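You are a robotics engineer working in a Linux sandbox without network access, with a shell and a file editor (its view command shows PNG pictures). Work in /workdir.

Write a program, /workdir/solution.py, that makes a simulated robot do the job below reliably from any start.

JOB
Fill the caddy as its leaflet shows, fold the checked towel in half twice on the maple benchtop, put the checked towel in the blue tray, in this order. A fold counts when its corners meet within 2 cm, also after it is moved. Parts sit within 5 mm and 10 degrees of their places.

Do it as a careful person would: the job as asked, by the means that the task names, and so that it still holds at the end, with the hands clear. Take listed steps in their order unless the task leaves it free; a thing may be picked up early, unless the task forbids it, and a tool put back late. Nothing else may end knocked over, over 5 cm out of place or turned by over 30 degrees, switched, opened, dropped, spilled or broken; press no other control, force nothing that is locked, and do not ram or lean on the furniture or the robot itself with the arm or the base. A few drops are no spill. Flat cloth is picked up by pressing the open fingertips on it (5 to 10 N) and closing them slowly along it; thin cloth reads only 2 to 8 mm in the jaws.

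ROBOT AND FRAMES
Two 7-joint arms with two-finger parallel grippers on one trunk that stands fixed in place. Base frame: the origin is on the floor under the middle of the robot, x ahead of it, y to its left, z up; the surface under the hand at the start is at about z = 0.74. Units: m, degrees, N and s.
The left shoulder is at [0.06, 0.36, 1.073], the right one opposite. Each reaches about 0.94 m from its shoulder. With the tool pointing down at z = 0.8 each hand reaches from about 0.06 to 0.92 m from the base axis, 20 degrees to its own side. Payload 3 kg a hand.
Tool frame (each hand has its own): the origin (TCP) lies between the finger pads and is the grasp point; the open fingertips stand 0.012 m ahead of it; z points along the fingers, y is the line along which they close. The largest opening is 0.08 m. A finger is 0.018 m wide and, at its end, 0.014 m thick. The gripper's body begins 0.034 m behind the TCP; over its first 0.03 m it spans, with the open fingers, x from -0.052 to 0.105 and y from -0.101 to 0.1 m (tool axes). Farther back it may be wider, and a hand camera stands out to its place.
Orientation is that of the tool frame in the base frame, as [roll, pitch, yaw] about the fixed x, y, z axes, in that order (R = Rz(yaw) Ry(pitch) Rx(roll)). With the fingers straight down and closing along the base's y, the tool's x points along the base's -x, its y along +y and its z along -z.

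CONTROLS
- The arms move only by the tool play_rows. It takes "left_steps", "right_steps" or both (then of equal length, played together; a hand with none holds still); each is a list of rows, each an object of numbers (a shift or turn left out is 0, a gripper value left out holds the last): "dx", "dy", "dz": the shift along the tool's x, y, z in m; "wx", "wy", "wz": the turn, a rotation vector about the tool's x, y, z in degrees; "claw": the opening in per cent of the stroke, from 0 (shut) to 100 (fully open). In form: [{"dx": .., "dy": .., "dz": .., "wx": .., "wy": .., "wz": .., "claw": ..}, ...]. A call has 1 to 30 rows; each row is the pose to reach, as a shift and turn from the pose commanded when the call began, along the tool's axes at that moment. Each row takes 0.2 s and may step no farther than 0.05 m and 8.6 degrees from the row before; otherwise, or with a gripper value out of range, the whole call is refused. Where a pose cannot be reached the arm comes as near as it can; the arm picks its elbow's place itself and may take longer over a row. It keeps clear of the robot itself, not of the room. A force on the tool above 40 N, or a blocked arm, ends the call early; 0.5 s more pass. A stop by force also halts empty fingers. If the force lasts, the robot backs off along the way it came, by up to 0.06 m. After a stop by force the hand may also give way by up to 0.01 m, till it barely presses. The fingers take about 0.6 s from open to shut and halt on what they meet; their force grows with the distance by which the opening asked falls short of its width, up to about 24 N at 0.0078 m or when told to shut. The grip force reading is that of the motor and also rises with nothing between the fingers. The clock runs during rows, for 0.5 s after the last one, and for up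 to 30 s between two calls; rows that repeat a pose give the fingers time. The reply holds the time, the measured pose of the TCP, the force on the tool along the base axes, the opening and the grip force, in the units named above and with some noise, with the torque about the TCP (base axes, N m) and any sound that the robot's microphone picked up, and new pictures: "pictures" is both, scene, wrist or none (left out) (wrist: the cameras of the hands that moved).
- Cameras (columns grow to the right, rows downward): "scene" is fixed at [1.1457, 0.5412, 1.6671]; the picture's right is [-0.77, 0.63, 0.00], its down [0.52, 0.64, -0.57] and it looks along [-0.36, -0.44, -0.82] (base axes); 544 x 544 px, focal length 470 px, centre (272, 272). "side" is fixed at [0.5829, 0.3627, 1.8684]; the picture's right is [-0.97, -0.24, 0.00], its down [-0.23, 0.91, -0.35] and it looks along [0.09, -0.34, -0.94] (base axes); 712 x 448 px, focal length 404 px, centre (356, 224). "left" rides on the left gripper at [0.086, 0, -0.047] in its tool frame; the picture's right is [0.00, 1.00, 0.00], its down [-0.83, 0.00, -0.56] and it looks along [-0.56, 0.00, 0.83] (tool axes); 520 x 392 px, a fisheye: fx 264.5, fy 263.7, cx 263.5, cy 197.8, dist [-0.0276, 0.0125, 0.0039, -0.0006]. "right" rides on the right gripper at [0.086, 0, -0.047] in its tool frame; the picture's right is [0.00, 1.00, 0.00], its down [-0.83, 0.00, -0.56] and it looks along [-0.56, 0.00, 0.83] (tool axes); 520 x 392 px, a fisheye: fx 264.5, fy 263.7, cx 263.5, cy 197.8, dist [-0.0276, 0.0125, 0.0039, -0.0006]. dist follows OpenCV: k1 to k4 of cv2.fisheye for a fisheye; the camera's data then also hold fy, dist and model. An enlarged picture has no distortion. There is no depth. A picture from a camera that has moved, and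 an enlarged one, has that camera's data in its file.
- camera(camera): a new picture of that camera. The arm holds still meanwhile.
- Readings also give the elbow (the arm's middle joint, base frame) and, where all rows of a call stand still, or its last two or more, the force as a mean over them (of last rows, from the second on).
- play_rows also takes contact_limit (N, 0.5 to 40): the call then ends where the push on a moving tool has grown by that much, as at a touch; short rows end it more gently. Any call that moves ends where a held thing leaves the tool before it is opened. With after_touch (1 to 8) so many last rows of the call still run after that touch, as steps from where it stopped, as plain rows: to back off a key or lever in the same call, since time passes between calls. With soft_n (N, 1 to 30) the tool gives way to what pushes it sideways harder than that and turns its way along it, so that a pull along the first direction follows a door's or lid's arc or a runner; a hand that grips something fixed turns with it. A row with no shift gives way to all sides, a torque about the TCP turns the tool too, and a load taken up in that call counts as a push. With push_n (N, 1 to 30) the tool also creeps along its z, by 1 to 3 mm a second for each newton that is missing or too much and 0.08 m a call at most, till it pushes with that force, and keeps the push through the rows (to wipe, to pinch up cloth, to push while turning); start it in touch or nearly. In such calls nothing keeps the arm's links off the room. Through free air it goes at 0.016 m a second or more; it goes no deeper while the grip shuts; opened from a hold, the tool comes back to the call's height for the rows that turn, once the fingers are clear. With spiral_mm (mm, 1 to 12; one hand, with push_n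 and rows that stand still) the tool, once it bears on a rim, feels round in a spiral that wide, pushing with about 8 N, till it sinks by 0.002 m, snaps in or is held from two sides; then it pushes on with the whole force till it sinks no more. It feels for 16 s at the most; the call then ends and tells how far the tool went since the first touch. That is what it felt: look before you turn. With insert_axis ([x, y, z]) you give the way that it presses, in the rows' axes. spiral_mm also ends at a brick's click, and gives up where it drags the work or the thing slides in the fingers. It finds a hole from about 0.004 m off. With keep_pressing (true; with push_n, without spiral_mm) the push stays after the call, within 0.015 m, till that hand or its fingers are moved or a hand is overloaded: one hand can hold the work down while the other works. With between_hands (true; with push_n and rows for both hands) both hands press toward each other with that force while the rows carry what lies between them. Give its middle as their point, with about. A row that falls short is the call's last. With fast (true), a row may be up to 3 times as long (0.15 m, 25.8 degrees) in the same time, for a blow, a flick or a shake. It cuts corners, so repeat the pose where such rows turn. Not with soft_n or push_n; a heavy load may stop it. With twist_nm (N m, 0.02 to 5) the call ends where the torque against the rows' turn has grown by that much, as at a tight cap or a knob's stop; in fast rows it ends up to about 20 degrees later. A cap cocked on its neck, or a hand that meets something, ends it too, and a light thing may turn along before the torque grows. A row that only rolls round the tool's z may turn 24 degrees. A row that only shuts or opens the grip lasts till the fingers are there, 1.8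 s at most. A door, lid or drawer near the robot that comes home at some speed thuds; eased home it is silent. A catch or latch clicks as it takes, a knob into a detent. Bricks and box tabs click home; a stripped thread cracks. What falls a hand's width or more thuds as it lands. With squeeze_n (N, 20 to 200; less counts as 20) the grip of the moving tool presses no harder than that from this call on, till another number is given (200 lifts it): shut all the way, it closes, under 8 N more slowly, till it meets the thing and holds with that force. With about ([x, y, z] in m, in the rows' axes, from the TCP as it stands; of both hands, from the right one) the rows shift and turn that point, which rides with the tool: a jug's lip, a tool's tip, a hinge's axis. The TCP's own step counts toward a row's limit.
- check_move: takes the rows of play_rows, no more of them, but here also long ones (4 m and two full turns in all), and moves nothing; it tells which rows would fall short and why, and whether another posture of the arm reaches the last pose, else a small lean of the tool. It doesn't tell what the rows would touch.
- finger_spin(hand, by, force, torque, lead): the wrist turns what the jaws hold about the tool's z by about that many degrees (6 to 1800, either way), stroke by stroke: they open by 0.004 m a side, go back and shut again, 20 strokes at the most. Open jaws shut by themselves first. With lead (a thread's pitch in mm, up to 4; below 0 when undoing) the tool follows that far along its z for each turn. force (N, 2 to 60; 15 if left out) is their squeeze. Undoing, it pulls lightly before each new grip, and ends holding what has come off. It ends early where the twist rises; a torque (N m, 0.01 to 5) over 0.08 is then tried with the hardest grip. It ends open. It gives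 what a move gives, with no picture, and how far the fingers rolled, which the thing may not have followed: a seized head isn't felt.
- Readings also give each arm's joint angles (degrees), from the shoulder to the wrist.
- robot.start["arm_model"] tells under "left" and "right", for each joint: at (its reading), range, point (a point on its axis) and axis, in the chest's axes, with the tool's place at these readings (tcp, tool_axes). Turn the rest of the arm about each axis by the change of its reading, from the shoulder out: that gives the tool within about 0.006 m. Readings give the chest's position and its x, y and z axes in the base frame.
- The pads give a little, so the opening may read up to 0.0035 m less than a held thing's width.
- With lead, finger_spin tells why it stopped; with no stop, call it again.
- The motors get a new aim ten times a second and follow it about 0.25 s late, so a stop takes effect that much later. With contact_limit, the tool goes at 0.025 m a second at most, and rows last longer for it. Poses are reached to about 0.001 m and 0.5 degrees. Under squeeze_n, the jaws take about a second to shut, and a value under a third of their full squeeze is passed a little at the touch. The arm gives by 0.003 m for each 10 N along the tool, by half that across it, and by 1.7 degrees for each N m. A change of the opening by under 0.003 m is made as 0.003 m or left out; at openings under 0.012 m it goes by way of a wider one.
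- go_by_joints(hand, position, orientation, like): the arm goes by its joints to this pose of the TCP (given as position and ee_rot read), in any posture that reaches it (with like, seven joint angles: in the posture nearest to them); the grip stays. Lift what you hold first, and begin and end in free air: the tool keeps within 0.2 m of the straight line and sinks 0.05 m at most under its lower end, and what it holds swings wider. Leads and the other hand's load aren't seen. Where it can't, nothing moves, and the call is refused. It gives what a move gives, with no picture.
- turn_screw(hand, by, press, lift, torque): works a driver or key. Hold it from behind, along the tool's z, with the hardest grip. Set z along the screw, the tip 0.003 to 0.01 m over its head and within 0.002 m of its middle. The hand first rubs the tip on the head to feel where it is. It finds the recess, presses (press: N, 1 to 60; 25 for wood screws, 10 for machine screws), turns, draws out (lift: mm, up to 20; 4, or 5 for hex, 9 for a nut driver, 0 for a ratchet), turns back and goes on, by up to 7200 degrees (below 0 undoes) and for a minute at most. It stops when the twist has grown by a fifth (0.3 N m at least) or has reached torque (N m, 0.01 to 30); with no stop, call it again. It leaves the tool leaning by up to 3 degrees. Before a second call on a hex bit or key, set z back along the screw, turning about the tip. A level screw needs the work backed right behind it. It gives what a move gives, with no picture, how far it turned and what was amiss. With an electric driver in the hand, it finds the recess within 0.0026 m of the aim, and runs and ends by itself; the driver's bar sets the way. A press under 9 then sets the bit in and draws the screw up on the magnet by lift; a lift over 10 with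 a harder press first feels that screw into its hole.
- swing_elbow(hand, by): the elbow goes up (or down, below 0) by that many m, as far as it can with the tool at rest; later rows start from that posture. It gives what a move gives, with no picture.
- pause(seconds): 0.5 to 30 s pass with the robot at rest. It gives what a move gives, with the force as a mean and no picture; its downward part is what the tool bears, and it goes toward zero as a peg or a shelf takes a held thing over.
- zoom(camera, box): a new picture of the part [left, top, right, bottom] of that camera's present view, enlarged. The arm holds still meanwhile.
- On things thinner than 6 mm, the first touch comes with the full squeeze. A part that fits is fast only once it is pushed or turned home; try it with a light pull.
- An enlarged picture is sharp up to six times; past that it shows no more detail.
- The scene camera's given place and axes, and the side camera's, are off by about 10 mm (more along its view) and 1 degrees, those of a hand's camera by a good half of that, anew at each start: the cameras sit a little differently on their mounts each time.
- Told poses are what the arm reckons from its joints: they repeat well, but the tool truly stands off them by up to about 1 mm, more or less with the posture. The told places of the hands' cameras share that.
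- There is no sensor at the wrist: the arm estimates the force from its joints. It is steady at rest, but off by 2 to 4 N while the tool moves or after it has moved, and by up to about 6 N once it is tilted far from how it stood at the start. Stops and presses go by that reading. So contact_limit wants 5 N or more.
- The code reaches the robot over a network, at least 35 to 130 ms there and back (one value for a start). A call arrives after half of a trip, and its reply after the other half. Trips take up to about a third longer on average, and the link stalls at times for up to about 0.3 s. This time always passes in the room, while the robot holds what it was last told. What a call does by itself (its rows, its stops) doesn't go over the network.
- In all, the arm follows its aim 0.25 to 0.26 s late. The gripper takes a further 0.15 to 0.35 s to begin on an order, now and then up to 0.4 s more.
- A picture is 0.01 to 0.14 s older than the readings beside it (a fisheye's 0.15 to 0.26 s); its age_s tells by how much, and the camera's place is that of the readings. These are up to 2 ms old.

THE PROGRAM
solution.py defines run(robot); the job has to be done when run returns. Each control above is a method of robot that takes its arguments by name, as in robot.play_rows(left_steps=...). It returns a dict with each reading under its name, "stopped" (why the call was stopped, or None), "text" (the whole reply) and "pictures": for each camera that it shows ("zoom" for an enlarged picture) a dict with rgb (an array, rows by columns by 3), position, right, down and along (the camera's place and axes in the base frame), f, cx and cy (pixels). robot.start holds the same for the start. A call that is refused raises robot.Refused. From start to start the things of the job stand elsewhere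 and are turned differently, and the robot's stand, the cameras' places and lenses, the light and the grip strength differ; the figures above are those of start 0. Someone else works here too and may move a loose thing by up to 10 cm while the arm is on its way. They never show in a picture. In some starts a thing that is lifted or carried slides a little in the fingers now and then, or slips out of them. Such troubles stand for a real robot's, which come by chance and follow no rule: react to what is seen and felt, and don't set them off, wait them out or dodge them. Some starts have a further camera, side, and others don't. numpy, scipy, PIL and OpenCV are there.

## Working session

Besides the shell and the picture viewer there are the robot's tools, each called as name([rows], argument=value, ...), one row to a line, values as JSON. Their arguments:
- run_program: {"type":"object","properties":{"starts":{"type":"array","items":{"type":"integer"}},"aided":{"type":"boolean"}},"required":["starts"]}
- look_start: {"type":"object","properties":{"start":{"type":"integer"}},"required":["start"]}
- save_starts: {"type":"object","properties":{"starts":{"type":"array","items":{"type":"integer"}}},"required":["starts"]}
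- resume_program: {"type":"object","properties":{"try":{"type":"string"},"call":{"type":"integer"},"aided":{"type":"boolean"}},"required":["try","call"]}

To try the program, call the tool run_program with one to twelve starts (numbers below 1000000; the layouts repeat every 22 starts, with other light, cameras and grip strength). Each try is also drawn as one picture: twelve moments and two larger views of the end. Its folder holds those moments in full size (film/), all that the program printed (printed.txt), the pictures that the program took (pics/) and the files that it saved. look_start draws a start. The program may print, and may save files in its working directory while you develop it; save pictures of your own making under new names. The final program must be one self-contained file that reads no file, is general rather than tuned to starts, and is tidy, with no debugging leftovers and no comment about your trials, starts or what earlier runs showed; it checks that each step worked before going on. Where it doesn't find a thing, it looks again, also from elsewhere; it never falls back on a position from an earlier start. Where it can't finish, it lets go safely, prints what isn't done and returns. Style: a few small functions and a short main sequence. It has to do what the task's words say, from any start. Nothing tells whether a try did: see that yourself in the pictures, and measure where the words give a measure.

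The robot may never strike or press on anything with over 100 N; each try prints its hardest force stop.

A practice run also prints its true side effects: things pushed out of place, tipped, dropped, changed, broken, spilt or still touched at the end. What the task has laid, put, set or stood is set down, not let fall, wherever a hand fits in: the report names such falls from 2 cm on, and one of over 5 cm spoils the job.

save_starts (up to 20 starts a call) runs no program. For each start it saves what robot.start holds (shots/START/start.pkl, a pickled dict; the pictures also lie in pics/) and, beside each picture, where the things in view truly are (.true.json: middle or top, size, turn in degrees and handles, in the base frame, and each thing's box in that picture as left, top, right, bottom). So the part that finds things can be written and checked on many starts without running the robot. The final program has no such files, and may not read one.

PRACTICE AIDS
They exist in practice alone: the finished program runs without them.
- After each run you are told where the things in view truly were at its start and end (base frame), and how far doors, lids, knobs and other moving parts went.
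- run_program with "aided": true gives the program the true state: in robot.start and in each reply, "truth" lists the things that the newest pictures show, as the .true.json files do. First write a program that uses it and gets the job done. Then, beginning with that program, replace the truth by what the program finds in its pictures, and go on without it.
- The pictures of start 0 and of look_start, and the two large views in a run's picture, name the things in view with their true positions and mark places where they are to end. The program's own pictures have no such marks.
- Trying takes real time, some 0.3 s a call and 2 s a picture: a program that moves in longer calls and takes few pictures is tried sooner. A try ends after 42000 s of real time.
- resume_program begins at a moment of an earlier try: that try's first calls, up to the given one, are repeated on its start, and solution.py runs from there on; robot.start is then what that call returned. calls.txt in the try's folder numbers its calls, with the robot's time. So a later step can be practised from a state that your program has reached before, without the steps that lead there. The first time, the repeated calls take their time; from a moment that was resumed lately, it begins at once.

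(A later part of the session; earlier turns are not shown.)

run_program(starts=[2200,2211,2212,2213,2214,2215,2216,2217,2218,2219,2220,2221])

```text
start 2200: the program ran to its end; ended at 491 s after 230 calls; force stops 0; side effects: none; picture: runs/085_start2200/film.png
truly, at the start (base frame, m): seasoning caddy middle [0.854, -0.351, 0.753], turned -96.0 degrees; wholegrain mustard pot middle [0.711, -0.283, 0.778], turned -96.0 degrees; cayenne tin middle [0.702, -0.11, 0.779], turned -48.0 degrees; cornstarch shaker middle [0.715, -0.362, 0.783], turned -67.0 degrees; small salt shaker middle [0.79, -0.112, 0.774], turned -52.0 degrees; tablespoon scoop middle [0.592, -0.322, 0.75], turned -74.0 degrees; teaspoon scoop middle [0.577, -0.167, 0.748], turned -74.0 degrees; checked towel middle [0.767, 0.067, 0.745], its own corners [[0.588, 0.21, 0.744], [0.809, 0.107, 0.763], [0.916, -0.11, 0.741], [0.9, 0.208, 0.741]], 65% lying open; maple benchtop top [0.93, 0.0, 0.74], turned -90.0 degrees; linen tray top [0.786, 0.397, 0.744], turned -85.0 degrees; blue tray middle [0.786, 0.397, 0.75], turned -85.0 degrees
truly, at the end (base frame, m): seasoning caddy middle [0.855, -0.351, 0.753], turned -96.0 degrees; wholegrain mustard pot middle [0.894, -0.264, 0.784], turned -81.0 degrees; cayenne tin middle [0.886, -0.328, 0.785], turned 84.0 degrees; cornstarch shaker middle [0.881, -0.388, 0.789], turned -63.0 degrees; small salt shaker middle [0.874, -0.454, 0.78], turned -48.0 degrees; tablespoon scoop middle [0.821, -0.283, 0.756], turned -98.0 degrees; teaspoon scoop middle [0.809, -0.409, 0.754], turned -93.0 degrees; checked towel middle [0.772, 0.405, 0.748], its own corners [[0.668, 0.467, 0.75], [0.674, 0.465, 0.748], [0.676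, 0.468, 0.747], [0.676, 0.462, 0.745]], 26% lying open; maple benchtop top [0.93, 0.0, 0.74], turned -90.0 degrees; linen tray top [0.785, 0.397, 0.744], turned -85.0 degrees; blue tray middle [0.785, 0.397, 0.75], turned -85.0 degrees
real 969 sim 491.2

start 2211: the program ran to its end; ended at 525 s after 245 calls; force stops 0; side effects: none; picture: runs/085_start2211/film.png
truly, at the start (base frame, m): seasoning caddy middle [0.851, -0.29, 0.753], turned -82.0 degrees; wholegrain mustard pot middle [0.716, -0.292, 0.778], turned -85.0 degrees; cayenne tin middle [0.715, -0.135, 0.779], turned -92.0 degrees; cornstarch shaker middle [0.725, -0.39, 0.783], turned -87.0 degrees; small salt shaker middle [0.693, -0.226, 0.774], turned -78.0 degrees; tablespoon scoop middle [0.636, -0.346, 0.75], turned -68.0 degrees; teaspoon scoop middle [0.647, -0.14, 0.748], turned -118.0 degrees; checked towel middle [0.767, 0.066, 0.745], its own corners [[0.588, 0.21, 0.744], [0.809, 0.107, 0.763], [0.916, -0.11, 0.741], [0.9, 0.207, 0.741]], 65% lying open; maple benchtop top [0.93, 0.0, 0.74], turned -90.0 degrees; linen tray top [0.792, 0.397, 0.744], turned -76.0 degrees; blue tray middle [0.792, 0.397, 0.75], turned -76.0 degrees
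truly, at the end (base frame, m): seasoning caddy middle [0.852, -0.29, 0.753], turned -82.0 degrees; wholegrain mustard pot middle [0.869, -0.197, 0.784], turned -77.0 degrees; cayenne tin middle [0.878, -0.261, 0.785], turned 98.0 degrees; cornstarch shaker middle [0.887, -0.323, 0.789], turned -90.0 degrees; small salt shaker middle [0.896, -0.385, 0.78], turned -80.0 degrees; tablespoon scoop middle [0.804, -0.232, 0.756], turned -83.0 degrees; teaspoon scoop middle [0.82, -0.357, 0.754], turned -82.0 degrees; checked towel middle [0.777, 0.401, 0.749], its own corners [[0.667, 0.451, 0.751], [0.673, 0.449, 0.749], [0.675, 0.453, 0.746], [0.678, 0.446, 0.745]], 26% lying open; maple benchtop top [0.93, 0.0, 0.74], turned -90.0 degrees; linen tray top [0.792, 0.397, 0.744], turned -76.0 degrees; blue tray middle [0.792, 0.397, 0.75], turned -76.0 degrees
Looking again: something has slipped out of the jaws.
real 1003 sim 525.2

start 2212: the program ran to its end; ended at 542 s after 248 calls; force stops 0; side effects: none; picture: runs/085_start2212/film.png
truly, at the start (base frame, m): seasoning caddy middle [0.841, -0.286, 0.753], turned -84.0 degrees; wholegrain mustard pot middle [0.705, -0.287, 0.778], turned -95.0 degrees; cayenne tin middle [0.663, -0.083, 0.779], turned -65.0 degrees; cornstarch shaker middle [0.688, -0.367, 0.783], turned -100.0 degrees; small salt shaker middle [0.695, -0.195, 0.774], turned -77.0 degrees; tablespoon scoop middle [0.575, -0.206, 0.75], turned -91.0 degrees; teaspoon scoop middle [0.591, -0.087, 0.748], turned -116.0 degrees; checked towel middle [0.767, 0.066, 0.745], its own corners [[0.588, 0.21, 0.744], [0.809, 0.107, 0.763], [0.916, -0.11, 0.741], [0.9, 0.207, 0.741]], 65% lying open; maple benchtop top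 [0.93, 0.0, 0.74], turned -90.0 degrees; linen tray top [0.806, 0.405, 0.744], turned -85.0 degrees; blue tray middle [0.806, 0.405, 0.75], turned -85.0 degrees
truly, at the end (base frame, m): seasoning caddy middle [0.841, -0.286, 0.753], turned -84.0 degrees; wholegrain mustard pot middle [0.863, -0.194, 0.784], turned -88.0 degrees; cayenne tin middle [0.867, -0.258, 0.785], turned 96.0 degrees; cornstarch shaker middle [0.875, -0.321, 0.789], turned -104.0 degrees; small salt shaker middle [0.88, -0.384, 0.78], turned -81.0 degrees; tablespoon scoop middle [0.796, -0.227, 0.756], turned -85.0 degrees; teaspoon scoop middle [0.808, -0.352, 0.754], turned -84.0 degrees; checked towel middle [0.794, 0.406, 0.749], its own corners [[0.693, 0.471, 0.751], [0.698, 0.465, 0.749], [0.7, 0.475, 0.746], [0.7, 0.468, 0.745]], 27% lying open; maple benchtop top [0.93, 0.0, 0.74], turned -90.0 degrees; linen tray top [0.806, 0.405, 0.744], turned -85.0 degrees; blue tray middle [0.806, 0.405, 0.75], turned -85.0 degrees
Looking again: the mustard pot is not where it should be.
real 1032 sim 542.4

start 2213: the program ran to its end; ended at 564 s after 267 calls; force stops 0; side effects: none; picture: runs/085_start2213/film.png
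truly, at the start (base frame, m): seasoning caddy middle [0.856, -0.33, 0.753], turned -80.0 degrees; wholegrain mustard pot middle [0.705, -0.271, 0.778], turned -86.0 degrees; cayenne tin middle [0.734, -0.077, 0.779], turned -49.0 degrees; cornstarch shaker middle [0.714, -0.38, 0.783], turned -105.0 degrees; small salt shaker middle [0.778, -0.148, 0.774], turned -81.0 degrees; tablespoon scoop middle [0.579, -0.263, 0.75], turned -90.0 degrees; teaspoon scoop middle [0.623, -0.088, 0.748], turned -61.0 degrees; checked towel middle [0.767, 0.066, 0.745], its own corners [[0.588, 0.21, 0.744], [0.809, 0.107, 0.763], [0.916, -0.11, 0.741], [0.9, 0.207, 0.741]], 65% lying open; maple benchtop top [0.93, 0.0, 0.74], turned -90.0 degrees; linen tray top [0.725, 0.405, 0.744], turned -101.0 degrees; blue tray middle [0.725, 0.405, 0.75], turned -101.0 degrees
truly, at the end (base frame, m): seasoning caddy middle [0.857, -0.33, 0.753], turned -80.0 degrees; wholegrain mustard pot middle [0.872, -0.237, 0.784], turned -86.0 degrees; cayenne tin middle [0.882, -0.301, 0.785], turned 100.0 degrees; cornstarch shaker middle [0.892, -0.362, 0.789], turned -104.0 degrees; small salt shaker middle [0.904, -0.423, 0.78], turned -62.0 degrees; tablespoon scoop middle [0.807, -0.273, 0.756], turned -81.0 degrees; teaspoon scoop middle [0.828, -0.4, 0.754], turned -80.0 degrees; checked towel middle [0.714, 0.421, 0.749], its own corners [[0.631, 0.506, 0.752], [0.635, 0.502, 0.75], [0.639, 0.51, 0.746], [0.636, 0.503, 0.745]], 27% lying open; maple benchtop top [0.93, 0.0, 0.74], turned -90.0 degrees; linen tray top [0.724, 0.405, 0.744], turned -101.0 degrees; blue tray middle [0.724, 0.405, 0.75], turned -101.0 degrees
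Looking again: something has slipped out of the jaws.
Looking again: the cornstarch shaker is not where it should be.
real 1019 sim 564.1

start 2214: the program ran to its end; ended at 515 s after 236 calls; force stops 0; side effects: none; picture: runs/085_start2214/film.png
truly, at the start (base frame, m): seasoning caddy middle [0.848, -0.338, 0.753], turned -78.0 degrees; wholegrain mustard pot middle [0.697, -0.274, 0.778], turned -86.0 degrees; cayenne tin middle [0.713, -0.119, 0.779], turned -90.0 degrees; cornstarch shaker middle [0.709, -0.364, 0.783], turned -97.0 degrees; small salt shaker middle [0.71, -0.21, 0.774], turned -83.0 degrees; tablespoon scoop middle [0.625, -0.319, 0.75], turned -101.0 degrees; teaspoon scoop middle [0.601, -0.089, 0.748], turned -121.0 degrees; checked towel middle [0.767, 0.066, 0.745], its own corners [[0.588, 0.21, 0.744], [0.809, 0.107, 0.763], [0.916, -0.11, 0.741], [0.9, 0.207, 0.741]], 65% lying open; maple benchtop top [0.93, 0.0, 0.74], turned -90.0 degrees; linen tray top [0.738, 0.392, 0.744], turned -99.0 degrees; blue tray middle [0.738, 0.392, 0.75], turned -99.0 degrees
truly, at the end (base frame, m): seasoning caddy middle [0.848, -0.338, 0.753], turned -78.0 degrees; wholegrain mustard pot middle [0.859, -0.243, 0.784], turned -84.0 degrees; cayenne tin middle [0.873, -0.307, 0.785], turned 102.0 degrees; cornstarch shaker middle [0.886, -0.369, 0.789], turned -96.0 degrees; small salt shaker middle [0.899, -0.429, 0.78], turned -81.0 degrees; tablespoon scoop middle [0.798, -0.284, 0.756], turned -78.0 degrees; teaspoon scoop middle [0.821, -0.408, 0.754], turned -78.0 degrees; checked towel middle [0.73, 0.403, 0.748], its own corners [[0.642, 0.488, 0.748], [0.649, 0.484, 0.747], [0.653, 0.486,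 0.746], [0.653, 0.48, 0.745]], 27% lying open; maple benchtop top [0.93, 0.0, 0.74], turned -90.0 degrees; linen tray top [0.738, 0.392, 0.744], turned -99.0 degrees; blue tray middle [0.738, 0.392, 0.75], turned -99.0 degrees
real 1062 sim 515.0

start 2215: the program ran to its end; ended at 513 s after 240 calls; force stops 0; side effects: none; picture: runs/085_start2215/film.png
truly, at the start (base frame, m): seasoning caddy middle [0.836, -0.264, 0.753], turned -86.0 degrees; wholegrain mustard pot middle [0.709, -0.299, 0.778], turned -79.0 degrees; cayenne tin middle [0.7, -0.066, 0.779], turned -85.0 degrees; cornstarch shaker middle [0.793, -0.467, 0.783], turned -64.0 degrees; small salt shaker middle [0.681, -0.205, 0.774], turned -93.0 degrees; tablespoon scoop middle [0.623, -0.301, 0.75], turned -79.0 degrees; teaspoon scoop middle [0.586, -0.069, 0.748], turned -112.0 degrees; checked towel middle [0.767, 0.066, 0.745], its own corners [[0.588, 0.21, 0.744], [0.809, 0.107, 0.763], [0.916, -0.11, 0.741], [0.9, 0.207, 0.741]], 65% lying open; maple benchtop top [0.93, 0.0, 0.74], turned -90.0 degrees; linen tray top [0.839, 0.357, 0.744], turned -95.0 degrees; blue tray middle [0.839, 0.357, 0.75], turned -95.0 degrees
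truly, at the end (base frame, m): seasoning caddy middle [0.836, -0.264, 0.753], turned -86.0 degrees; wholegrain mustard pot middle [0.859, -0.171, 0.784], turned -74.0 degrees; cayenne tin middle [0.863, -0.236, 0.785], turned 95.0 degrees; cornstarch shaker middle [0.87, -0.298, 0.789], turned -69.0 degrees; small salt shaker middle [0.874, -0.36, 0.78], turned -88.0 degrees; tablespoon scoop middle [0.792, -0.202, 0.756], turned -88.0 degrees; teaspoon scoop middle [0.802, -0.329, 0.754], turned -85.0 degrees; checked towel middle [0.83, 0.362, 0.748], its own corners [[0.74, 0.445, 0.751], [0.746, 0.44, 0.749], [0.749, 0.444, 0.746], [0.747, 0.437, 0.745]], 27% lying open; maple benchtop top [0.93, 0.0, 0.74], turned -90.0 degrees; linen tray top [0.839, 0.357, 0.744], turned -95.0 degrees
real 1042 sim 512.5

start 2216: the program ran to its end; ended at 699 s after 303 calls; force stops 0; side effects: none; picture: runs/085_start2216/film.png
truly, at the start (base frame, m): seasoning caddy middle [0.857, -0.326, 0.753], turned -75.0 degrees; wholegrain mustard pot middle [0.697, -0.275, 0.778], turned -86.0 degrees; cayenne tin middle [0.673, -0.079, 0.779], turned -98.0 degrees; cornstarch shaker middle [0.681, -0.409, 0.783], turned -89.0 degrees; small salt shaker middle [0.714, -0.198, 0.774], turned -81.0 degrees; tablespoon scoop middle [0.58, -0.286, 0.75], turned -93.0 degrees; teaspoon scoop middle [0.587, -0.128, 0.748], turned -72.0 degrees; checked towel middle [0.767, 0.067, 0.745], its own corners [[0.588, 0.21, 0.744], [0.809, 0.107, 0.763], [0.916, -0.11, 0.741], [0.9, 0.208, 0.741]], 65% lying open; maple benchtop top [0.93, 0.0, 0.74], turned -90.0 degrees; linen tray top [0.806, 0.4, 0.744], turned -111.0 degrees
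truly, at the end (base frame, m): seasoning caddy middle [0.857, -0.326, 0.753], turned -75.0 degrees; wholegrain mustard pot middle [0.862, -0.231, 0.784], turned -90.0 degrees; cayenne tin middle [0.879, -0.294, 0.785], turned 106.0 degrees; cornstarch shaker middle [0.896, -0.354, 0.789], turned -94.0 degrees; small salt shaker middle [0.912, -0.413, 0.78], turned -76.0 degrees; tablespoon scoop middle [0.805, -0.274, 0.764], turned -72.0 degrees; teaspoon scoop middle [0.587, -0.128, 0.748], turned -72.0 degrees; checked towel middle [0.767, 0.067, 0.745], its own corners [[0.588, 0.21, 0.744], [0.809, 0.107, 0.763], [0.916, -0.11, 0.741], [0.9, 0.208, 0.741]], 65% lying open; maple benchtop top [0.93, 0.0, 0.74], turned -90.0 degrees; linen tray top [0.806, 0.4, 0.744], turned -111.0 degrees; blue tray middle [0.806, 0.4, 0.75], turned -111.0 degrees
Looking again: something has slipped out of the jaws.
Looking again: the tablespoon is not where it should be.
Looking again: something has slipped out of the jaws.
Looking again: the tablespoon has moved.
Looking again: the tablespoon is not where it should be.
Looking again: the tablespoon is not where it should be.
Looking again: the tablespoon is not where it should be.
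Looking again: the tablespoon is not where it should be.
Looking again: the tablespoon is not where it should be.
Looking again: the tablespoon is not where it should be.
Looking again: the tablespoon is not where it should be.
Looking again: the tablespoon is not where it should be.
Looking again: the tablespoon is not where it should be.
Looking again: the tablespoon is not where it should be.
Stopped: not in the caddy: tablespoon, teaspoon. Not done: fill the caddy, fold the towel twice, put the towel in the tray.
real 775 sim 699.1

start 2217: the program ran to its end; ended at 498 s after 231 calls; force stops 0; side effects: none; picture: runs/085_start2217/film.png
truly, at the start (base frame, m): seasoning caddy middle [0.849, -0.324, 0.753], turned -85.0 degrees; wholegrain mustard pot middle [0.707, -0.275, 0.778], turned -101.0 degrees; cayenne tin middle [0.68, -0.091, 0.779], turned -66.0 degrees; cornstarch shaker middle [0.708, -0.419, 0.783], turned -72.0 degrees; small salt shaker middle [0.735, -0.193, 0.774], turned -88.0 degrees; tablespoon scoop middle [0.601, -0.321, 0.75], turned -55.0 degrees; teaspoon scoop middle [0.601, -0.141, 0.748], turned -76.0 degrees; checked towel middle [0.767, 0.067, 0.745], its own corners [[0.588, 0.21, 0.744], [0.809, 0.107, 0.763], [0.916, -0.11, 0.741], [0.9, 0.208, 0.741]], 65% lying open; maple benchtop top [0.93, 0.0, 0.74], turned -90.0 degrees; linen tray top [0.842, 0.443, 0.744], turned -116.0 degrees; blue tray middle [0.842, 0.443, 0.75], turned -116.0 degrees
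truly, at the end (base frame, m): seasoning caddy middle [0.848, -0.326, 0.753], turned -83.0 degrees; wholegrain mustard pot middle [0.866, -0.233, 0.784], turned -95.0 degrees; cayenne tin middle [0.874, -0.297, 0.785], turned 98.0 degrees; cornstarch shaker middle [0.883, -0.358, 0.789], turned -73.0 degrees; small salt shaker middle [0.891, -0.421, 0.78], turned -81.0 degrees; tablespoon scoop middle [0.801, -0.268, 0.756], turned -83.0 degrees; teaspoon scoop middle [0.817, -0.393, 0.754], turned -83.0 degrees; checked towel middle [0.836, 0.445, 0.749], its own corners [[0.786, 0.556, 0.75], [0.789, 0.549, 0.748], [0.797, 0.554, 0.746], [0.788, 0.548, 0.745]], 27% lying open; maple benchtop top [0.93, 0.0, 0.74], turned -90.0 degrees; linen tray top [0.842, 0.443, 0.744], turned -116.0 degrees; blue tray middle [0.842, 0.443, 0.75], turned -116.0 degrees
real 1022 sim 498.4

start 2218: the program ran to its end; ended at 596 s after 274 calls; force stops 0; side effects: none; picture: runs/085_start2218/film.png
truly, at the start (base frame, m): seasoning caddy middle [0.827, -0.276, 0.753], turned -92.0 degrees; wholegrain mustard pot middle [0.702, -0.279, 0.778], turned -79.0 degrees; cayenne tin middle [0.708, -0.125, 0.779], turned -59.0 degrees; cornstarch shaker middle [0.707, -0.411, 0.783], turned -99.0 degrees; small salt shaker middle [0.685, -0.211, 0.774], turned -107.0 degrees; tablespoon scoop middle [0.626, -0.278, 0.75], turned -95.0 degrees; teaspoon scoop middle [0.578, -0.042, 0.748], turned -113.0 degrees; checked towel middle [0.767, 0.066, 0.745], its own corners [[0.588, 0.21, 0.744], [0.809, 0.107, 0.763], [0.916, -0.11, 0.741], [0.9, 0.207, 0.741]], 65% lying open; maple benchtop top [0.93, 0.0, 0.74], turned -90.0 degrees; linen tray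 top [0.824, 0.406, 0.744], turned -82.0 degrees
truly, at the end (base frame, m): seasoning caddy middle [0.827, -0.276, 0.753], turned -92.0 degrees; wholegrain mustard pot middle [0.861, -0.187, 0.784], turned -75.0 degrees; cayenne tin middle [0.859, -0.251, 0.785], turned 88.0 degrees; cornstarch shaker middle [0.857, -0.312, 0.789], turned -100.0 degrees; small salt shaker middle [0.854, -0.377, 0.78], turned -109.0 degrees; tablespoon scoop middle [0.791, -0.211, 0.756], turned -92.0 degrees; teaspoon scoop middle [0.786, -0.338, 0.754], turned -92.0 degrees; checked towel middle [0.813, 0.404, 0.748], its own corners [[0.71, 0.471, 0.75], [0.716, 0.466, 0.748], [0.717, 0.467, 0.747], [0.715, 0.458, 0.745]], 26% lying open; maple benchtop top [0.93, 0.0, 0.74], turned -90.0 degrees; linen tray top [0.823, 0.406, 0.744], turned -82.0 degrees; blue tray middle [0.823, 0.406, 0.75], turned -82.0 degrees
Looking again: something has slipped out of the jaws.
Looking again: something has slipped out of the jaws.
real 1084 sim 595.9

start 2219: the program ran to its end; ended at 494 s after 230 calls; force stops 0; side effects: none; picture: runs/085_start2219/film.png
truly, at the start (base frame, m): seasoning caddy middle [0.85, -0.266, 0.753], turned -93.0 degrees; wholegrain mustard pot middle [0.712, -0.295, 0.778], turned -80.0 degrees; cayenne tin middle [0.715, -0.047, 0.779], turned -79.0 degrees; cornstarch shaker middle [0.774, -0.456, 0.783], turned -119.0 degrees; small salt shaker middle [0.722, -0.211, 0.774], turned -109.0 degrees; tablespoon scoop middle [0.595, -0.321, 0.75], turned -104.0 degrees; teaspoon scoop middle [0.583, -0.145, 0.748], turned -92.0 degrees; checked towel middle [0.767, 0.066, 0.745], its own corners [[0.588, 0.21, 0.744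], [0.809, 0.107, 0.763], [0.916, -0.11, 0.741], [0.9, 0.207, 0.741]], 65% lying open; maple benchtop top [0.93, 0.0, 0.74], turned -90.0 degrees; linen tray top [0.731, 0.391, 0.744], turned -117.0 degrees; blue tray middle [0.731, 0.391, 0.75], turned -117.0 degrees
truly, at the end (base frame, m): seasoning caddy middle [0.851, -0.264, 0.753], turned -95.0 degrees; wholegrain mustard pot middle [0.888, -0.178, 0.784], turned -82.0 degrees; cayenne tin middle [0.884, -0.243, 0.785], turned 85.0 degrees; cornstarch shaker middle [0.878, -0.304, 0.789], turned -115.0 degrees; small salt shaker middle [0.871, -0.367, 0.78], turned -104.0 degrees; tablespoon scoop middle [0.818, -0.197, 0.756], turned -96.0 degrees; teaspoon scoop middle [0.807, -0.322, 0.754], turned -95.0 degrees; checked towel middle [0.721, 0.4, 0.748], its own corners [[0.674, 0.512, 0.749], [0.676, 0.505, 0.748], [0.681, 0.508, 0.746], [0.676, 0.502, 0.745]], 27% lying open; maple benchtop top [0.93, 0.0, 0.74], turned -90.0 degrees; linen tray top [0.731, 0.391, 0.744], turned -117.0 degrees; blue tray middle [0.731, 0.391, 0.75], turned -117.0 degrees
real 953 sim 494.1

start 2220: the program ran to its end; ended at 615 s after 278 calls; force stops 0; side effects: none; picture: runs/085_start2220/film.png
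truly, at the start (base frame, m): seasoning caddy middle [0.846, -0.279, 0.753], turned -103.0 degrees; wholegrain mustard pot middle [0.694, -0.292, 0.778], turned -109.0 degrees; cayenne tin middle [0.693, -0.035, 0.779], turned -69.0 degrees; cornstarch shaker middle [0.697, -0.424, 0.783], turned -87.0 degrees; small salt shaker middle [0.708, -0.211, 0.774], turned -90.0 degrees; tablespoon scoop middle [0.594, -0.325, 0.75], turned -93.0 degrees; teaspoon scoop middle [0.601, -0.104, 0.748], turned -114.0 degrees; checked towel middle [0.767, 0.066, 0.745], its own corners [[0.588, 0.21, 0.744], [0.809, 0.107, 0.763], [0.916, -0.11, 0.741], [0.9, 0.207, 0.741]], 65% lying open; maple benchtop top [0.93, 0.0, 0.74], turned -90.0 degrees; linen tray top [0.832, 0.39, 0.744], turned -110.0 degrees; blue tray middle [0.832, 0.39, 0.75], turned -110.0 degrees
truly, at the end (base frame, m): seasoning caddy middle [0.847, -0.279, 0.753], turned -104.0 degrees; wholegrain mustard pot middle [0.898, -0.196, 0.784], turned -112.0 degrees; cayenne tin middle [0.882, -0.26, 0.785], turned 76.0 degrees; cornstarch shaker middle [0.868, -0.32, 0.789], turned -90.0 degrees; small salt shaker middle [0.851, -0.382, 0.78], turned -93.0 degrees; tablespoon scoop middle [0.823, -0.207, 0.756], turned -105.0 degrees; teaspoon scoop middle [0.794, -0.329, 0.754], turned -103.0 degrees; checked towel middle [0.824, 0.398, 0.749], its own corners [[0.758, 0.502, 0.749], [0.761, 0.494, 0.748], [0.766, 0.497, 0.746], [0.765, 0.491, 0.745]], 26% lying open; maple benchtop top [0.93, 0.0, 0.74], turned -90.0 degrees; linen tray top [0.832, 0.39, 0.744], turned -110.0 degrees; blue tray middle [0.832, 0.39, 0.75], turned -110.0 degrees
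Looking again: something has slipped out of the jaws.
Looking again: something has slipped out of the jaws.
Looking again: the tablespoon is not where it should be.
real 1041 sim 614.5

start 2221: the program ran to its end; ended at 648 s after 285 calls; force stops 0; side effects: none; picture: runs/085_start2221/film.png
truly, at the start (base frame, m): seasoning caddy middle [0.855, -0.286, 0.753], turned -109.0 degrees; wholegrain mustard pot middle [0.699, -0.292, 0.778], turned -82.0 degrees; cayenne tin middle [0.721, -0.097, 0.779], turned -70.0 degrees; cornstarch shaker middle [0.67, -0.397, 0.783], turned -105.0 degrees; small salt shaker middle [0.631, -0.078, 0.774], turned -85.0 degrees; tablespoon scoop middle [0.594, -0.344, 0.75], turned -107.0 degrees; teaspoon scoop middle [0.64, -0.155, 0.748], turned -91.0 degrees; checked towel middle [0.767, 0.066, 0.745], its own corners [[0.588, 0.21, 0.744], [0.809, 0.107, 0.763], [0.916, -0.11, 0.741], [0.9, 0.207, 0.741]], 65% lying open; maple benchtop top [0.93, 0.0, 0.74], turned -90.0 degrees; linen tray top [0.832, 0.353, 0.744], turned -80.0 degrees
truly, at the end (base frame, m): seasoning caddy middle [0.855, -0.286, 0.753], turned -108.0 degrees; wholegrain mustard pot middle [0.911, -0.21, 0.784], turned -90.0 degrees; cayenne tin middle [0.892, -0.272, 0.785], turned 71.0 degrees; cornstarch shaker middle [0.872, -0.33, 0.789], turned -103.0 degrees; small salt shaker middle [0.851, -0.391, 0.78], turned -83.0 degrees; tablespoon scoop middle [0.733, -0.25, 0.754], turned -90.0 degrees; teaspoon scoop middle [0.64, -0.155, 0.748], turned -91.0 degrees; checked towel middle [0.767, 0.066, 0.745], its own corners [[0.588, 0.21, 0.744], [0.809, 0.107, 0.763], [0.916, -0.11, 0.741], [0.9, 0.207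, 0.741]], 65% lying open; maple benchtop top [0.93, 0.0, 0.74], turned -90.0 degrees; linen tray top [0.832, 0.353, 0.744], turned -80.0 degrees; blue tray middle [0.832, 0.353, 0.75], turned -80.0 degrees
Looking again: something has slipped out of the jaws.
Looking again: something has slipped out of the jaws.
Looking again: the tablespoon is not where it should be.
Looking again: the caddy or the tablespoon was not seen.
Looking again: the tablespoon is not where it should be.
Looking again: the tablespoon is not where it should be.
Looking again: the tablespoon is not where it should be.
Looking again: the tablespoon is not where it should be.
Looking again: the tablespoon is not where it should be.
Looking again: the tablespoon is not where it should be.
Looking again: the tablespoon is not where it should be.
Looking again: the caddy or the tablespoon was not seen.
Looking again: the tablespoon is not where it should be.
Looking again: the tablespoon is not where it should be.
Stopped: not in the caddy: tablespoon, teaspoon. Not done: fill the caddy, fold the towel twice, put the towel in the tray.
real 727 sim 647.5
```

```bash
cd /workdir; for s in 2216 2221; do echo == $s; grep -vE 'look [0-9]+ right' runs/085_start$s/note.txt | grep -E 'tablespoon|left the tool|!!|lower' | cut -c1-210 | head -42; done
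```

```text
== 2216
   locate tablespoon True [  0.581  -0.286   0.    266.942   0.      0.   ] 0.85
   lower -0.3 0.069
24 74.2 ['lower', 'insert'] stopped in row 8 (right hand): the force on the tool changed by as much as was asked; the commanded pose now l 
   lower 4.7 0.0531
   lower -0.8 0.0461
39 103.6 ['lower', 'insert'] stopped in row 8 (right hand): the force on the tool changed by as much as was asked; the commanded pose now l 
   lower 5.0 0.0304
   lower -0.5 0.0635
54 128.0 ['lower', 'insert'] stopped in row 8 (right hand): the force on the tool changed by as much as was asked; the commanded pose now l 
   lower 5.2 0.0487
   lower 0.0 0.0508
69 154.7 ['lower', 'insert'] stopped in row 8 (right hand): the force on the tool changed by as much as was asked; the commanded pose now l 
   lower 5.0 0.0307
   plan_move tablespoon [  0.581  -0.257   0.765 -59.063  14.     -8.   ] [  0.792  -0.246   0.771 -40.454  14.     -8.   ]
   confirm tablespoon 0.94 [ 0.  -0.4  0.  -0.9]
   confirm tablespoon 0.95 [ 0.6 -0.4  0.   0.8]
   lower 0.5 0.0516
80 172.5 ['carry', 'move_part'] stopped in row 1 (right hand): the held thing left the tool; the commanded pose is now the measured one 
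   locate tablespoon True [  0.55   -0.281   0.    316.742   0.      0.   ] 0.48
   plan_move tablespoon [ 0.527 -0.262  0.765 -9.258 14.    -8.   ] [  0.793  -0.247   0.771 -40.636  14.     -8.   ]
   confirm tablespoon 0.53 [-0.7 -1.   0.  -3.3]
   !! confirm the tablespoon is not where it should be
   locate tablespoon True [ 0.586 -0.207  0.    -1.095  0.     0.   ] 0.6
   plan_move tablespoon [ 0.557 -0.208  0.765 32.905 14.    -8.   ] [  0.793  -0.247   0.771 -40.687  14.     -8.   ]
   confirm tablespoon 0.64 [-0.1 -2.7  0.  -5.6]
   confirm tablespoon 0.79 [ -1.4  -4.4   0.  -10.2]
   lower 0.1 0.0519
117 259.6 ['carry', 'move_part'] stopped in row 3 (right hand): the held thing left the tool; the commanded pose is now the measured one 
   locate tablespoon True [  0.585  -0.208   0.    349.308   0.      0.   ] 0.55
   plan_move tablespoon [ 0.557 -0.204  0.765 23.308 14.    -8.   ] [  0.793  -0.247   0.771 -40.696  14.     -8.   ]
   confirm tablespoon 0.67 [0.3 1.8 0.  4.5]
   confirm tablespoon 0.8 [ -1.1  -5.3   0.  -12.1]
   locate tablespoon True [  0.585  -0.206   0.    354.644   0.      0.   ] 0.55
   plan_move tablespoon [ 0.556 -0.205  0.765 28.644 14.    -8.   ] [  0.793  -0.247   0.771 -40.679  14.     -8.   ]
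   confirm tablespoon 0.64 [ 0.7 -0.7  0.  -1.7]
   confirm tablespoon 0.8 [ -1.7  -4.7   0.  -11. ]
   lower 0.5 0.0519
158 354.0 ['lower', 'insert'] stopped in row 8 (right hand): the force on the tool changed by as much as was asked; the commanded pose now l 
   lower 10.8 0.0362
159 355.5 ['lower', 'insert'] stopped in row 3 (right hand): the force on the tool changed by as much as was asked; the commanded pose now l 
   lower 8.5 0.0362
   !! confirm the tablespoon is not where it should be
== 2221
   locate tablespoon True [  0.594  -0.343   0.    253.702   0.      0.   ] 0.81
   lower -0.4 0.069
24 75.7 ['lower', 'insert'] stopped in row 8 (right hand): the force on the tool changed by as much as was asked; the commanded pose now l 
   lower 5.0 0.0528
   lower 0.4 0.0458
39 100.6 ['lower', 'insert'] stopped in row 8 (right hand): the force on the tool changed by as much as was asked; the commanded pose now l 
   lower 4.9 0.0304
   lower 0.3 0.0634
54 126.3 ['lower', 'insert'] stopped in row 8 (right hand): the force on the tool changed by as much as was asked; the commanded pose now l 
   lower 5.0 0.049
   lower -0.2 0.0499
69 151.2 ['lower', 'insert'] stopped in row 8 (right hand): the force on the tool changed by as much as was asked; the commanded pose now l 
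   lower 4.9 0.0304
   plan_move tablespoon [  0.601  -0.314   0.765 -72.212  14.     -8.   ] [  0.844  -0.183   0.771 -74.429  14.     -8.   ]
   confirm tablespoon 0.92 [ 0.1 -0.1  0.  -0.9]
   confirm tablespoon 0.92 [ 0.9 -0.8  0.   0.7]
   lower 0.0 0.0525
80 170.7 ['carry', 'move_part'] stopped in row 7 (right hand): the held thing left the tool; the commanded pose is now the measured one 
   locate tablespoon True [  0.695  -0.291   0.    253.31    0.      0.   ] 0.88
   plan_move tablespoon [  0.701  -0.263   0.765 -72.69   14.     -8.   ] [  0.844  -0.184   0.771 -74.428  14.     -8.   ]
   confirm tablespoon 0.92 [ 0.2  0.1  0.  -0.1]
   confirm tablespoon 0.9 [ 0.8 -0.7  0.   0.7]
   lower -0.1 0.052
102 218.0 ['carry', 'move_part'] stopped in row 5 (right hand): the held thing left the tool; the commanded pose is now the measured one 
   locate tablespoon True [  0.73   -0.249   0.    266.215   0.      0.   ] 0.36
   plan_move tablespoon [  0.73   -0.22    0.765 -59.785  14.     -8.   ] [  0.845  -0.184   0.771 -74.459  14.     -8.   ]
   !! confirm the tablespoon is not where it should be
   locate tablespoon False [  0.73   -0.249   0.    266.215   0.      0.   ] 0.27
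   locate tablespoon True [  0.729  -0.249   0.    267.327   0.      0.   ] 0.31
   plan_move tablespoon [  0.729  -0.22    0.765 -58.673  14.     -8.   ] [  0.845  -0.184   0.771 -74.448  14.     -8.   ]
   !! confirm the tablespoon is not where it should be
   locate tablespoon True [  0.73   -0.249   0.    266.579   0.      0.   ] 0.33
   plan_move tablespoon [  0.73   -0.22    0.765 -59.421  14.     -8.   ] [  0.845  -0.184   0.771 -74.427  14.     -8.   ]
   !! confirm the tablespoon is not where it should be
   locate tablespoon True [  0.729  -0.249   0.    267.219   0.      0.   ] 0.35
   plan_move tablespoon [  0.729  -0.22    0.765 -58.781  14.     -8.   ] [  0.845  -0.184   0.771 -74.455  14.     -8.   ]
   !! confirm the tablespoon is not where it should be
   locate tablespoon True [  0.727  -0.254   0.    269.228   0.      0.   ] 0.28
   plan_move tablespoon [  0.726  -0.225   0.765 -56.772  14.     -8.   ] [  0.845  -0.184   0.771 -74.457  14.     -8.   ]
   !! confirm the tablespoon is not where it should be
   locate tablespoon True [  0.729  -0.249   0.    268.022   0.      0.   ] 0.34
   plan_move tablespoon [  0.728  -0.22    0.765 -57.978  14.     -8.   ] [  0.844  -0.184   0.771 -74.421  14.     -8.   ]
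```

```bash
cd /workdir; for s in 2211 2213 2218 2220; do echo == $s; grep -E 'plan_move|left the tool|!!' runs/085_start$s/note.txt | cut -c1-170 | head -22; done
```

```text
== 2211
   plan_move mustard pot [  0.716  -0.293   0.799 -30.     15.      0.   ] [  0.869  -0.197   0.805 -21.774  15.      0.   ]
   plan_move cayenne tin [  0.715  -0.136   0.809 177.533  10.      0.   ] [ 0.878 -0.261  0.815  8.271 10.     0.   ]
   plan_move cornstarch shaker [  0.725  -0.39    0.809 -50.     25.      0.   ] [  0.888  -0.322   0.816 -51.675  25.      0.   ]
   plan_move salt shaker [ 0.693 -0.226  0.789 50.    25.     0.   ] [ 0.896 -0.386  0.795 48.154 25.     0.   ]
   plan_move tablespoon [  0.624  -0.32    0.765 -33.984  14.     -8.   ] [  0.797  -0.204   0.771 -47.651  14.     -8.   ]
82 176.0 ['carry', 'move_part'] stopped in row 3 (right hand): the held thing left the tool; the commanded pose is now the measured one 
   plan_move tablespoon [ 0.639 -0.31   0.765 -2.84  14.    -8.   ] [  0.797  -0.205   0.771 -47.731  14.     -8.   ]
   plan_move teaspoon [ 0.639 -0.156  0.76  61.779  0.    10.   ] [ 0.824 -0.375  0.766 98.063  0.    10.   ]
== 2213
   plan_move mustard pot [  0.704  -0.272   0.799 -20.     15.      0.   ] [  0.87   -0.237   0.805 -20.087  15.      0.   ]
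   plan_move cayenne tin [  0.735  -0.078   0.809  42.392 -10.      0.   ] [  0.881  -0.299   0.815 189.844 -10.      0.   ]
   plan_move cornstarch shaker [  0.714  -0.381   0.809 -50.     25.      0.   ] [  0.892  -0.362   0.816 -50.345  25.      0.   ]
52 126.9 ['carry', 'move_part'] stopped in row 7 (right hand): the held thing left the tool; the commanded pose is now the measured one 
   plan_move cornstarch shaker [  0.714  -0.381   0.809 -50.     25.      0.   ] [  0.892  -0.362   0.816 -50.172  25.      0.   ]
   !! confirm the cornstarch shaker is not where it should be
   plan_move cornstarch shaker [  0.737  -0.32    0.809 -50.     25.      0.   ] [  0.892  -0.362   0.816 -50.169  25.      0.   ]
   plan_move salt shaker [ 0.778 -0.149  0.789 30.    35.     0.   ] [ 0.903 -0.426  0.795 49.589 35.     0.   ]
   plan_move tablespoon [  0.577  -0.234   0.765 -55.972  14.     -8.   ] [  0.799  -0.246   0.771 -46.141  14.     -8.   ]
   plan_move teaspoon [  0.632  -0.104   0.76  -61.046   0.    -10.   ] [  0.831  -0.417   0.766 -80.419   0.    -10.   ]
== 2218
   plan_move mustard pot [  0.702  -0.279   0.799 -30.     15.      0.   ] [  0.86   -0.188   0.805 -31.68   15.      0.   ]
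20 68.4 ['carry', 'move_part'] stopped in row 6 (right hand): the held thing left the tool; the commanded pose is now the measured one 
   plan_move mustard pot [  0.704  -0.275   0.799 -30.     15.      0.   ] [  0.86   -0.188   0.805 -31.663  15.      0.   ]
41 113.3 ['carry', 'move_part'] stopped in row 5 (right hand): the held thing left the tool; the commanded pose is now the measured one 
   plan_move mustard pot [  0.704  -0.276   0.799 -30.     15.      0.   ] [  0.86   -0.188   0.805 -31.681  15.      0.   ]
   plan_move cayenne tin [  0.708  -0.125   0.809 211.529   5.      0.   ] [ 0.859 -0.252  0.815 -1.751  5.     0.   ]
   plan_move cornstarch shaker [ 0.706 -0.41   0.809 60.     5.     0.   ] [ 0.857 -0.314  0.816 58.392  5.     0.   ]
   plan_move salt shaker [ 0.685 -0.211  0.789 50.    10.     0.   ] [ 0.855 -0.377  0.795 48.49  10.     0.   ]
   plan_move tablespoon [  0.627  -0.249   0.765 -60.299  14.     -8.   ] [  0.788  -0.182   0.771 -57.627  14.     -8.   ]
   plan_move teaspoon [ 0.571 -0.057  0.76  67.003  0.    10.   ] [ 0.785 -0.356  0.766 88.141  0.    10.   ]
== 2220
   plan_move mustard pot [ 0.694 -0.291  0.799 40.    25.     0.   ] [ 0.895 -0.199  0.805 36.863 25.     0.   ]
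   plan_move cayenne tin [  0.692  -0.036   0.809 199.126  10.      0.   ] [  0.881  -0.261   0.815 -12.82   10.      0.   ]
   plan_move cornstarch shaker [ 0.697 -0.424  0.809 50.    10.     0.   ] [ 0.867 -0.321  0.816 46.878 10.     0.   ]
   plan_move salt shaker [ 0.708 -0.211  0.789 40.    10.     0.   ] [ 0.852 -0.383  0.795 36.788 10.     0.   ]
   plan_move tablespoon [  0.593  -0.295   0.765 -58.401  14.     -8.   ] [  0.827  -0.177   0.771 -69.248  14.     -8.   ]
80 172.7 ['carry', 'move_part'] stopped in row 4 (right hand): the held thing left the tool; the commanded pose is now the measured one 
   plan_move tablespoon [  0.636  -0.276   0.765 -70.793  14.     -8.   ] [  0.826  -0.179   0.771 -69.145  14.     -8.   ]
102 220.3 ['carry', 'move_part'] stopped in row 9 (right hand): the held thing left the tool; the commanded pose is now the measured one 
   plan_move tablespoon [  0.766  -0.205   0.765 -64.72   14.     -8.   ] [  0.826  -0.179   0.771 -69.147  14.     -8.   ]
   !! confirm the tablespoon is not where it should be
   plan_move tablespoon [  0.689  -0.171   0.765 -51.155  14.     -8.   ] [  0.826  -0.179   0.771 -69.183  14.     -8.   ]
   plan_move teaspoon [ 0.594 -0.115  0.76  65.926  0.    10.   ] [ 0.789 -0.348  0.766 76.762  0.    10.   ]
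```

```bash
cd /workdir; for s in 2216 2221 2220; do echo == $s; sed -n '74,82p' runs/085_start$s/calls.txt | cut -c1-220; done; grep -h 'left the tool' runs/0{7,8}*/note.txt | grep carry | wc -l; for d in runs/07[5-9]* runs/08*; do awk -v d=$d '/plan_move/{n=$2} /left the tool/&&/carry/{print d, n, $1, $2, $7, $8}' $d/note.txt 2>/dev/null; done
```

```text
== 2216
74 164.2 s camera
75 166.7 s play_rows
76 166.8 s camera
77 169.1 s play_rows
78 170.7 s play_rows
79 171.9 s play_rows
80 172.5 s play_rows
81 173.5 s play_rows
82 174.9 s play_rows
== 2221
74 160.5 s camera
75 163.0 s play_rows
76 163.0 s camera
77 165.5 s play_rows
78 167.4 s play_rows
79 168.6 s play_rows
80 170.7 s play_rows
81 171.7 s play_rows
82 173.1 s play_rows
== 2220
74 163.3 s camera
75 165.8 s play_rows
76 165.9 s camera
77 168.2 s play_rows
78 170.1 s play_rows
79 171.3 s play_rows
80 172.7 s play_rows
81 173.7 s play_rows
82 175.1 s play_rows
33
runs/075_start222 tablespoon 75 156.6 row 6
runs/075_start228 cayenne 32 79.9 row 5
runs/075_start228 teaspoon 124 250.5 row 7
runs/075_start229 cornstarch 48 109.8 row 6
runs/075_start229 tablespoon 94 191.7 row 3
runs/075_start231 mustard 18 58.3 row 5
runs/075_start231 cornstarch 66 150.2 row 8
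runs/075_start231 cornstarch 105 234.2 row 6
runs/076_start222 mustard 17 55.2 row 5
runs/076_start229 teaspoon 91 185.1 row 12
runs/076_start231 teaspoon 91 190.1 row 7
runs/076_start236 cornstarch 61 144.2 row 7
runs/080_start1100 tablespoon 75 155.8 row 4
runs/080_start1104 tablespoon 76 161.9 row 3
runs/083_start1100 teaspoon 102 198.8 row 4
runs/083_start1101 cornstarch 70 160.1 row 6
runs/083_start1110 salt 68 139.4 row 6
runs/084_start1117 salt 66 145.3 row 5
runs/084_start1118 mustard 20 65.9 row 5
runs/085_start2211 tablespoon 82 176.0 row 3
runs/085_start2213 cornstarch 52 126.9 row 7
runs/085_start2216 tablespoon 80 172.5 row 1
runs/085_start2216 tablespoon 117 259.6 row 3
runs/085_start2218 mustard 20 68.4 row 6
runs/085_start2218 mustard 41 113.3 row 5
runs/085_start2220 tablespoon 80 172.7 row 4
runs/085_start2220 tablespoon 102 220.3 row 9
runs/085_start2221 tablespoon 80 170.7 row 7
runs/085_start2221 tablespoon 102 218.0 row 5
```

```bash
cd /workdir; cat dev/dm.py; grep -nE 'look' runs/085_start2216/note.txt | sed -n '18,50p' | cut -c1-100
```

```text
import sys,pickle,cv2,numpy as np
# dm.py run tags cols size
D=pickle.load(open(f'runs/{sys.argv[1]}/data.pkl','rb')); tags=sys.argv[2].split(','); cols,size=int(sys.argv[3]),int(sys.argv[4])
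ims=[]
for i,d in enumerate(D):
    if d['tag'] in tags or str(i) in tags:
        im=cv2.resize(np.ascontiguousarray(d['view']['rgb'][...,::-1]),(size,size*392//520),interpolation=cv2.INTER_AREA); cv2.putText(im,f"{i} {d['tag']} {d.get('k') or d['cam']}",(4,14),0,0.5,(0,255,255),1); ims.append(im)
while len(ims)%cols: ims.append(ims[0]*0)
cv2.imwrite('view/m.png',np.vstack([np.hstack(ims[i:i+cols]) for i in range(0,len(ims),cols)]))
50:59 look 17 right ['confirm', 'pick_up']
52:61 look 18 right ['confirm', 'pick_up']
55:67 look 19 right ['confirm', 'move_part']
59:72 look 20 right ['confirm', 'move_part']
62:74 look 21 right ['confirm', 'pick_up']
64:76 look 22 right ['confirm', 'pick_up']
68:85 look 23 right ['overlook', 'survey']
69:87 look 24 right ['overlook', 'survey']
70:89 look 25 right ['overlook', 'survey']
71:91 look 26 right ['overlook', 'survey']
72:93 look 27 right ['overlook', 'survey']
82:96 look 28 right ['confirm', 'pick_up']
84:98 look 29 right ['confirm', 'pick_up']
86:102 look 30 right ['overlook', 'survey']
87:104 look 31 right ['overlook', 'survey']
88:106 look 32 right ['overlook', 'survey']
89:108 look 33 right ['overlook', 'survey']
90:110 look 34 right ['overlook', 'survey']
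100:112 look 35 right ['confirm', 'pick_up']
102:114 look 36 right ['confirm', 'pick_up']
109:122 look 37 right ['overlook', 'survey']
110:124 look 38 right ['overlook', 'survey']
111:126 look 39 right ['overlook', 'survey']
112:128 look 40 right ['overlook', 'survey']
113:130 look 41 right ['overlook', 'survey']
123:132 look 42 right ['confirm', 'pick_up']
125:134 look 43 right ['confirm', 'pick_up']
128:138 look 44 right ['overlook', 'survey']
129:140 look 45 right ['overlook', 'survey']
130:142 look 46 right ['overlook', 'survey']
131:144 look 47 right ['overlook', 'survey']
132:146 look 48 right ['overlook', 'survey']
142:148 look 49 right ['confirm', 'pick_up']
```

```bash
cd /workdir; python dev/dm.py 085_start2216 22,24,28,29,35,36,42,43,49,50,51,52 3 520
```

```text
(no output)
```

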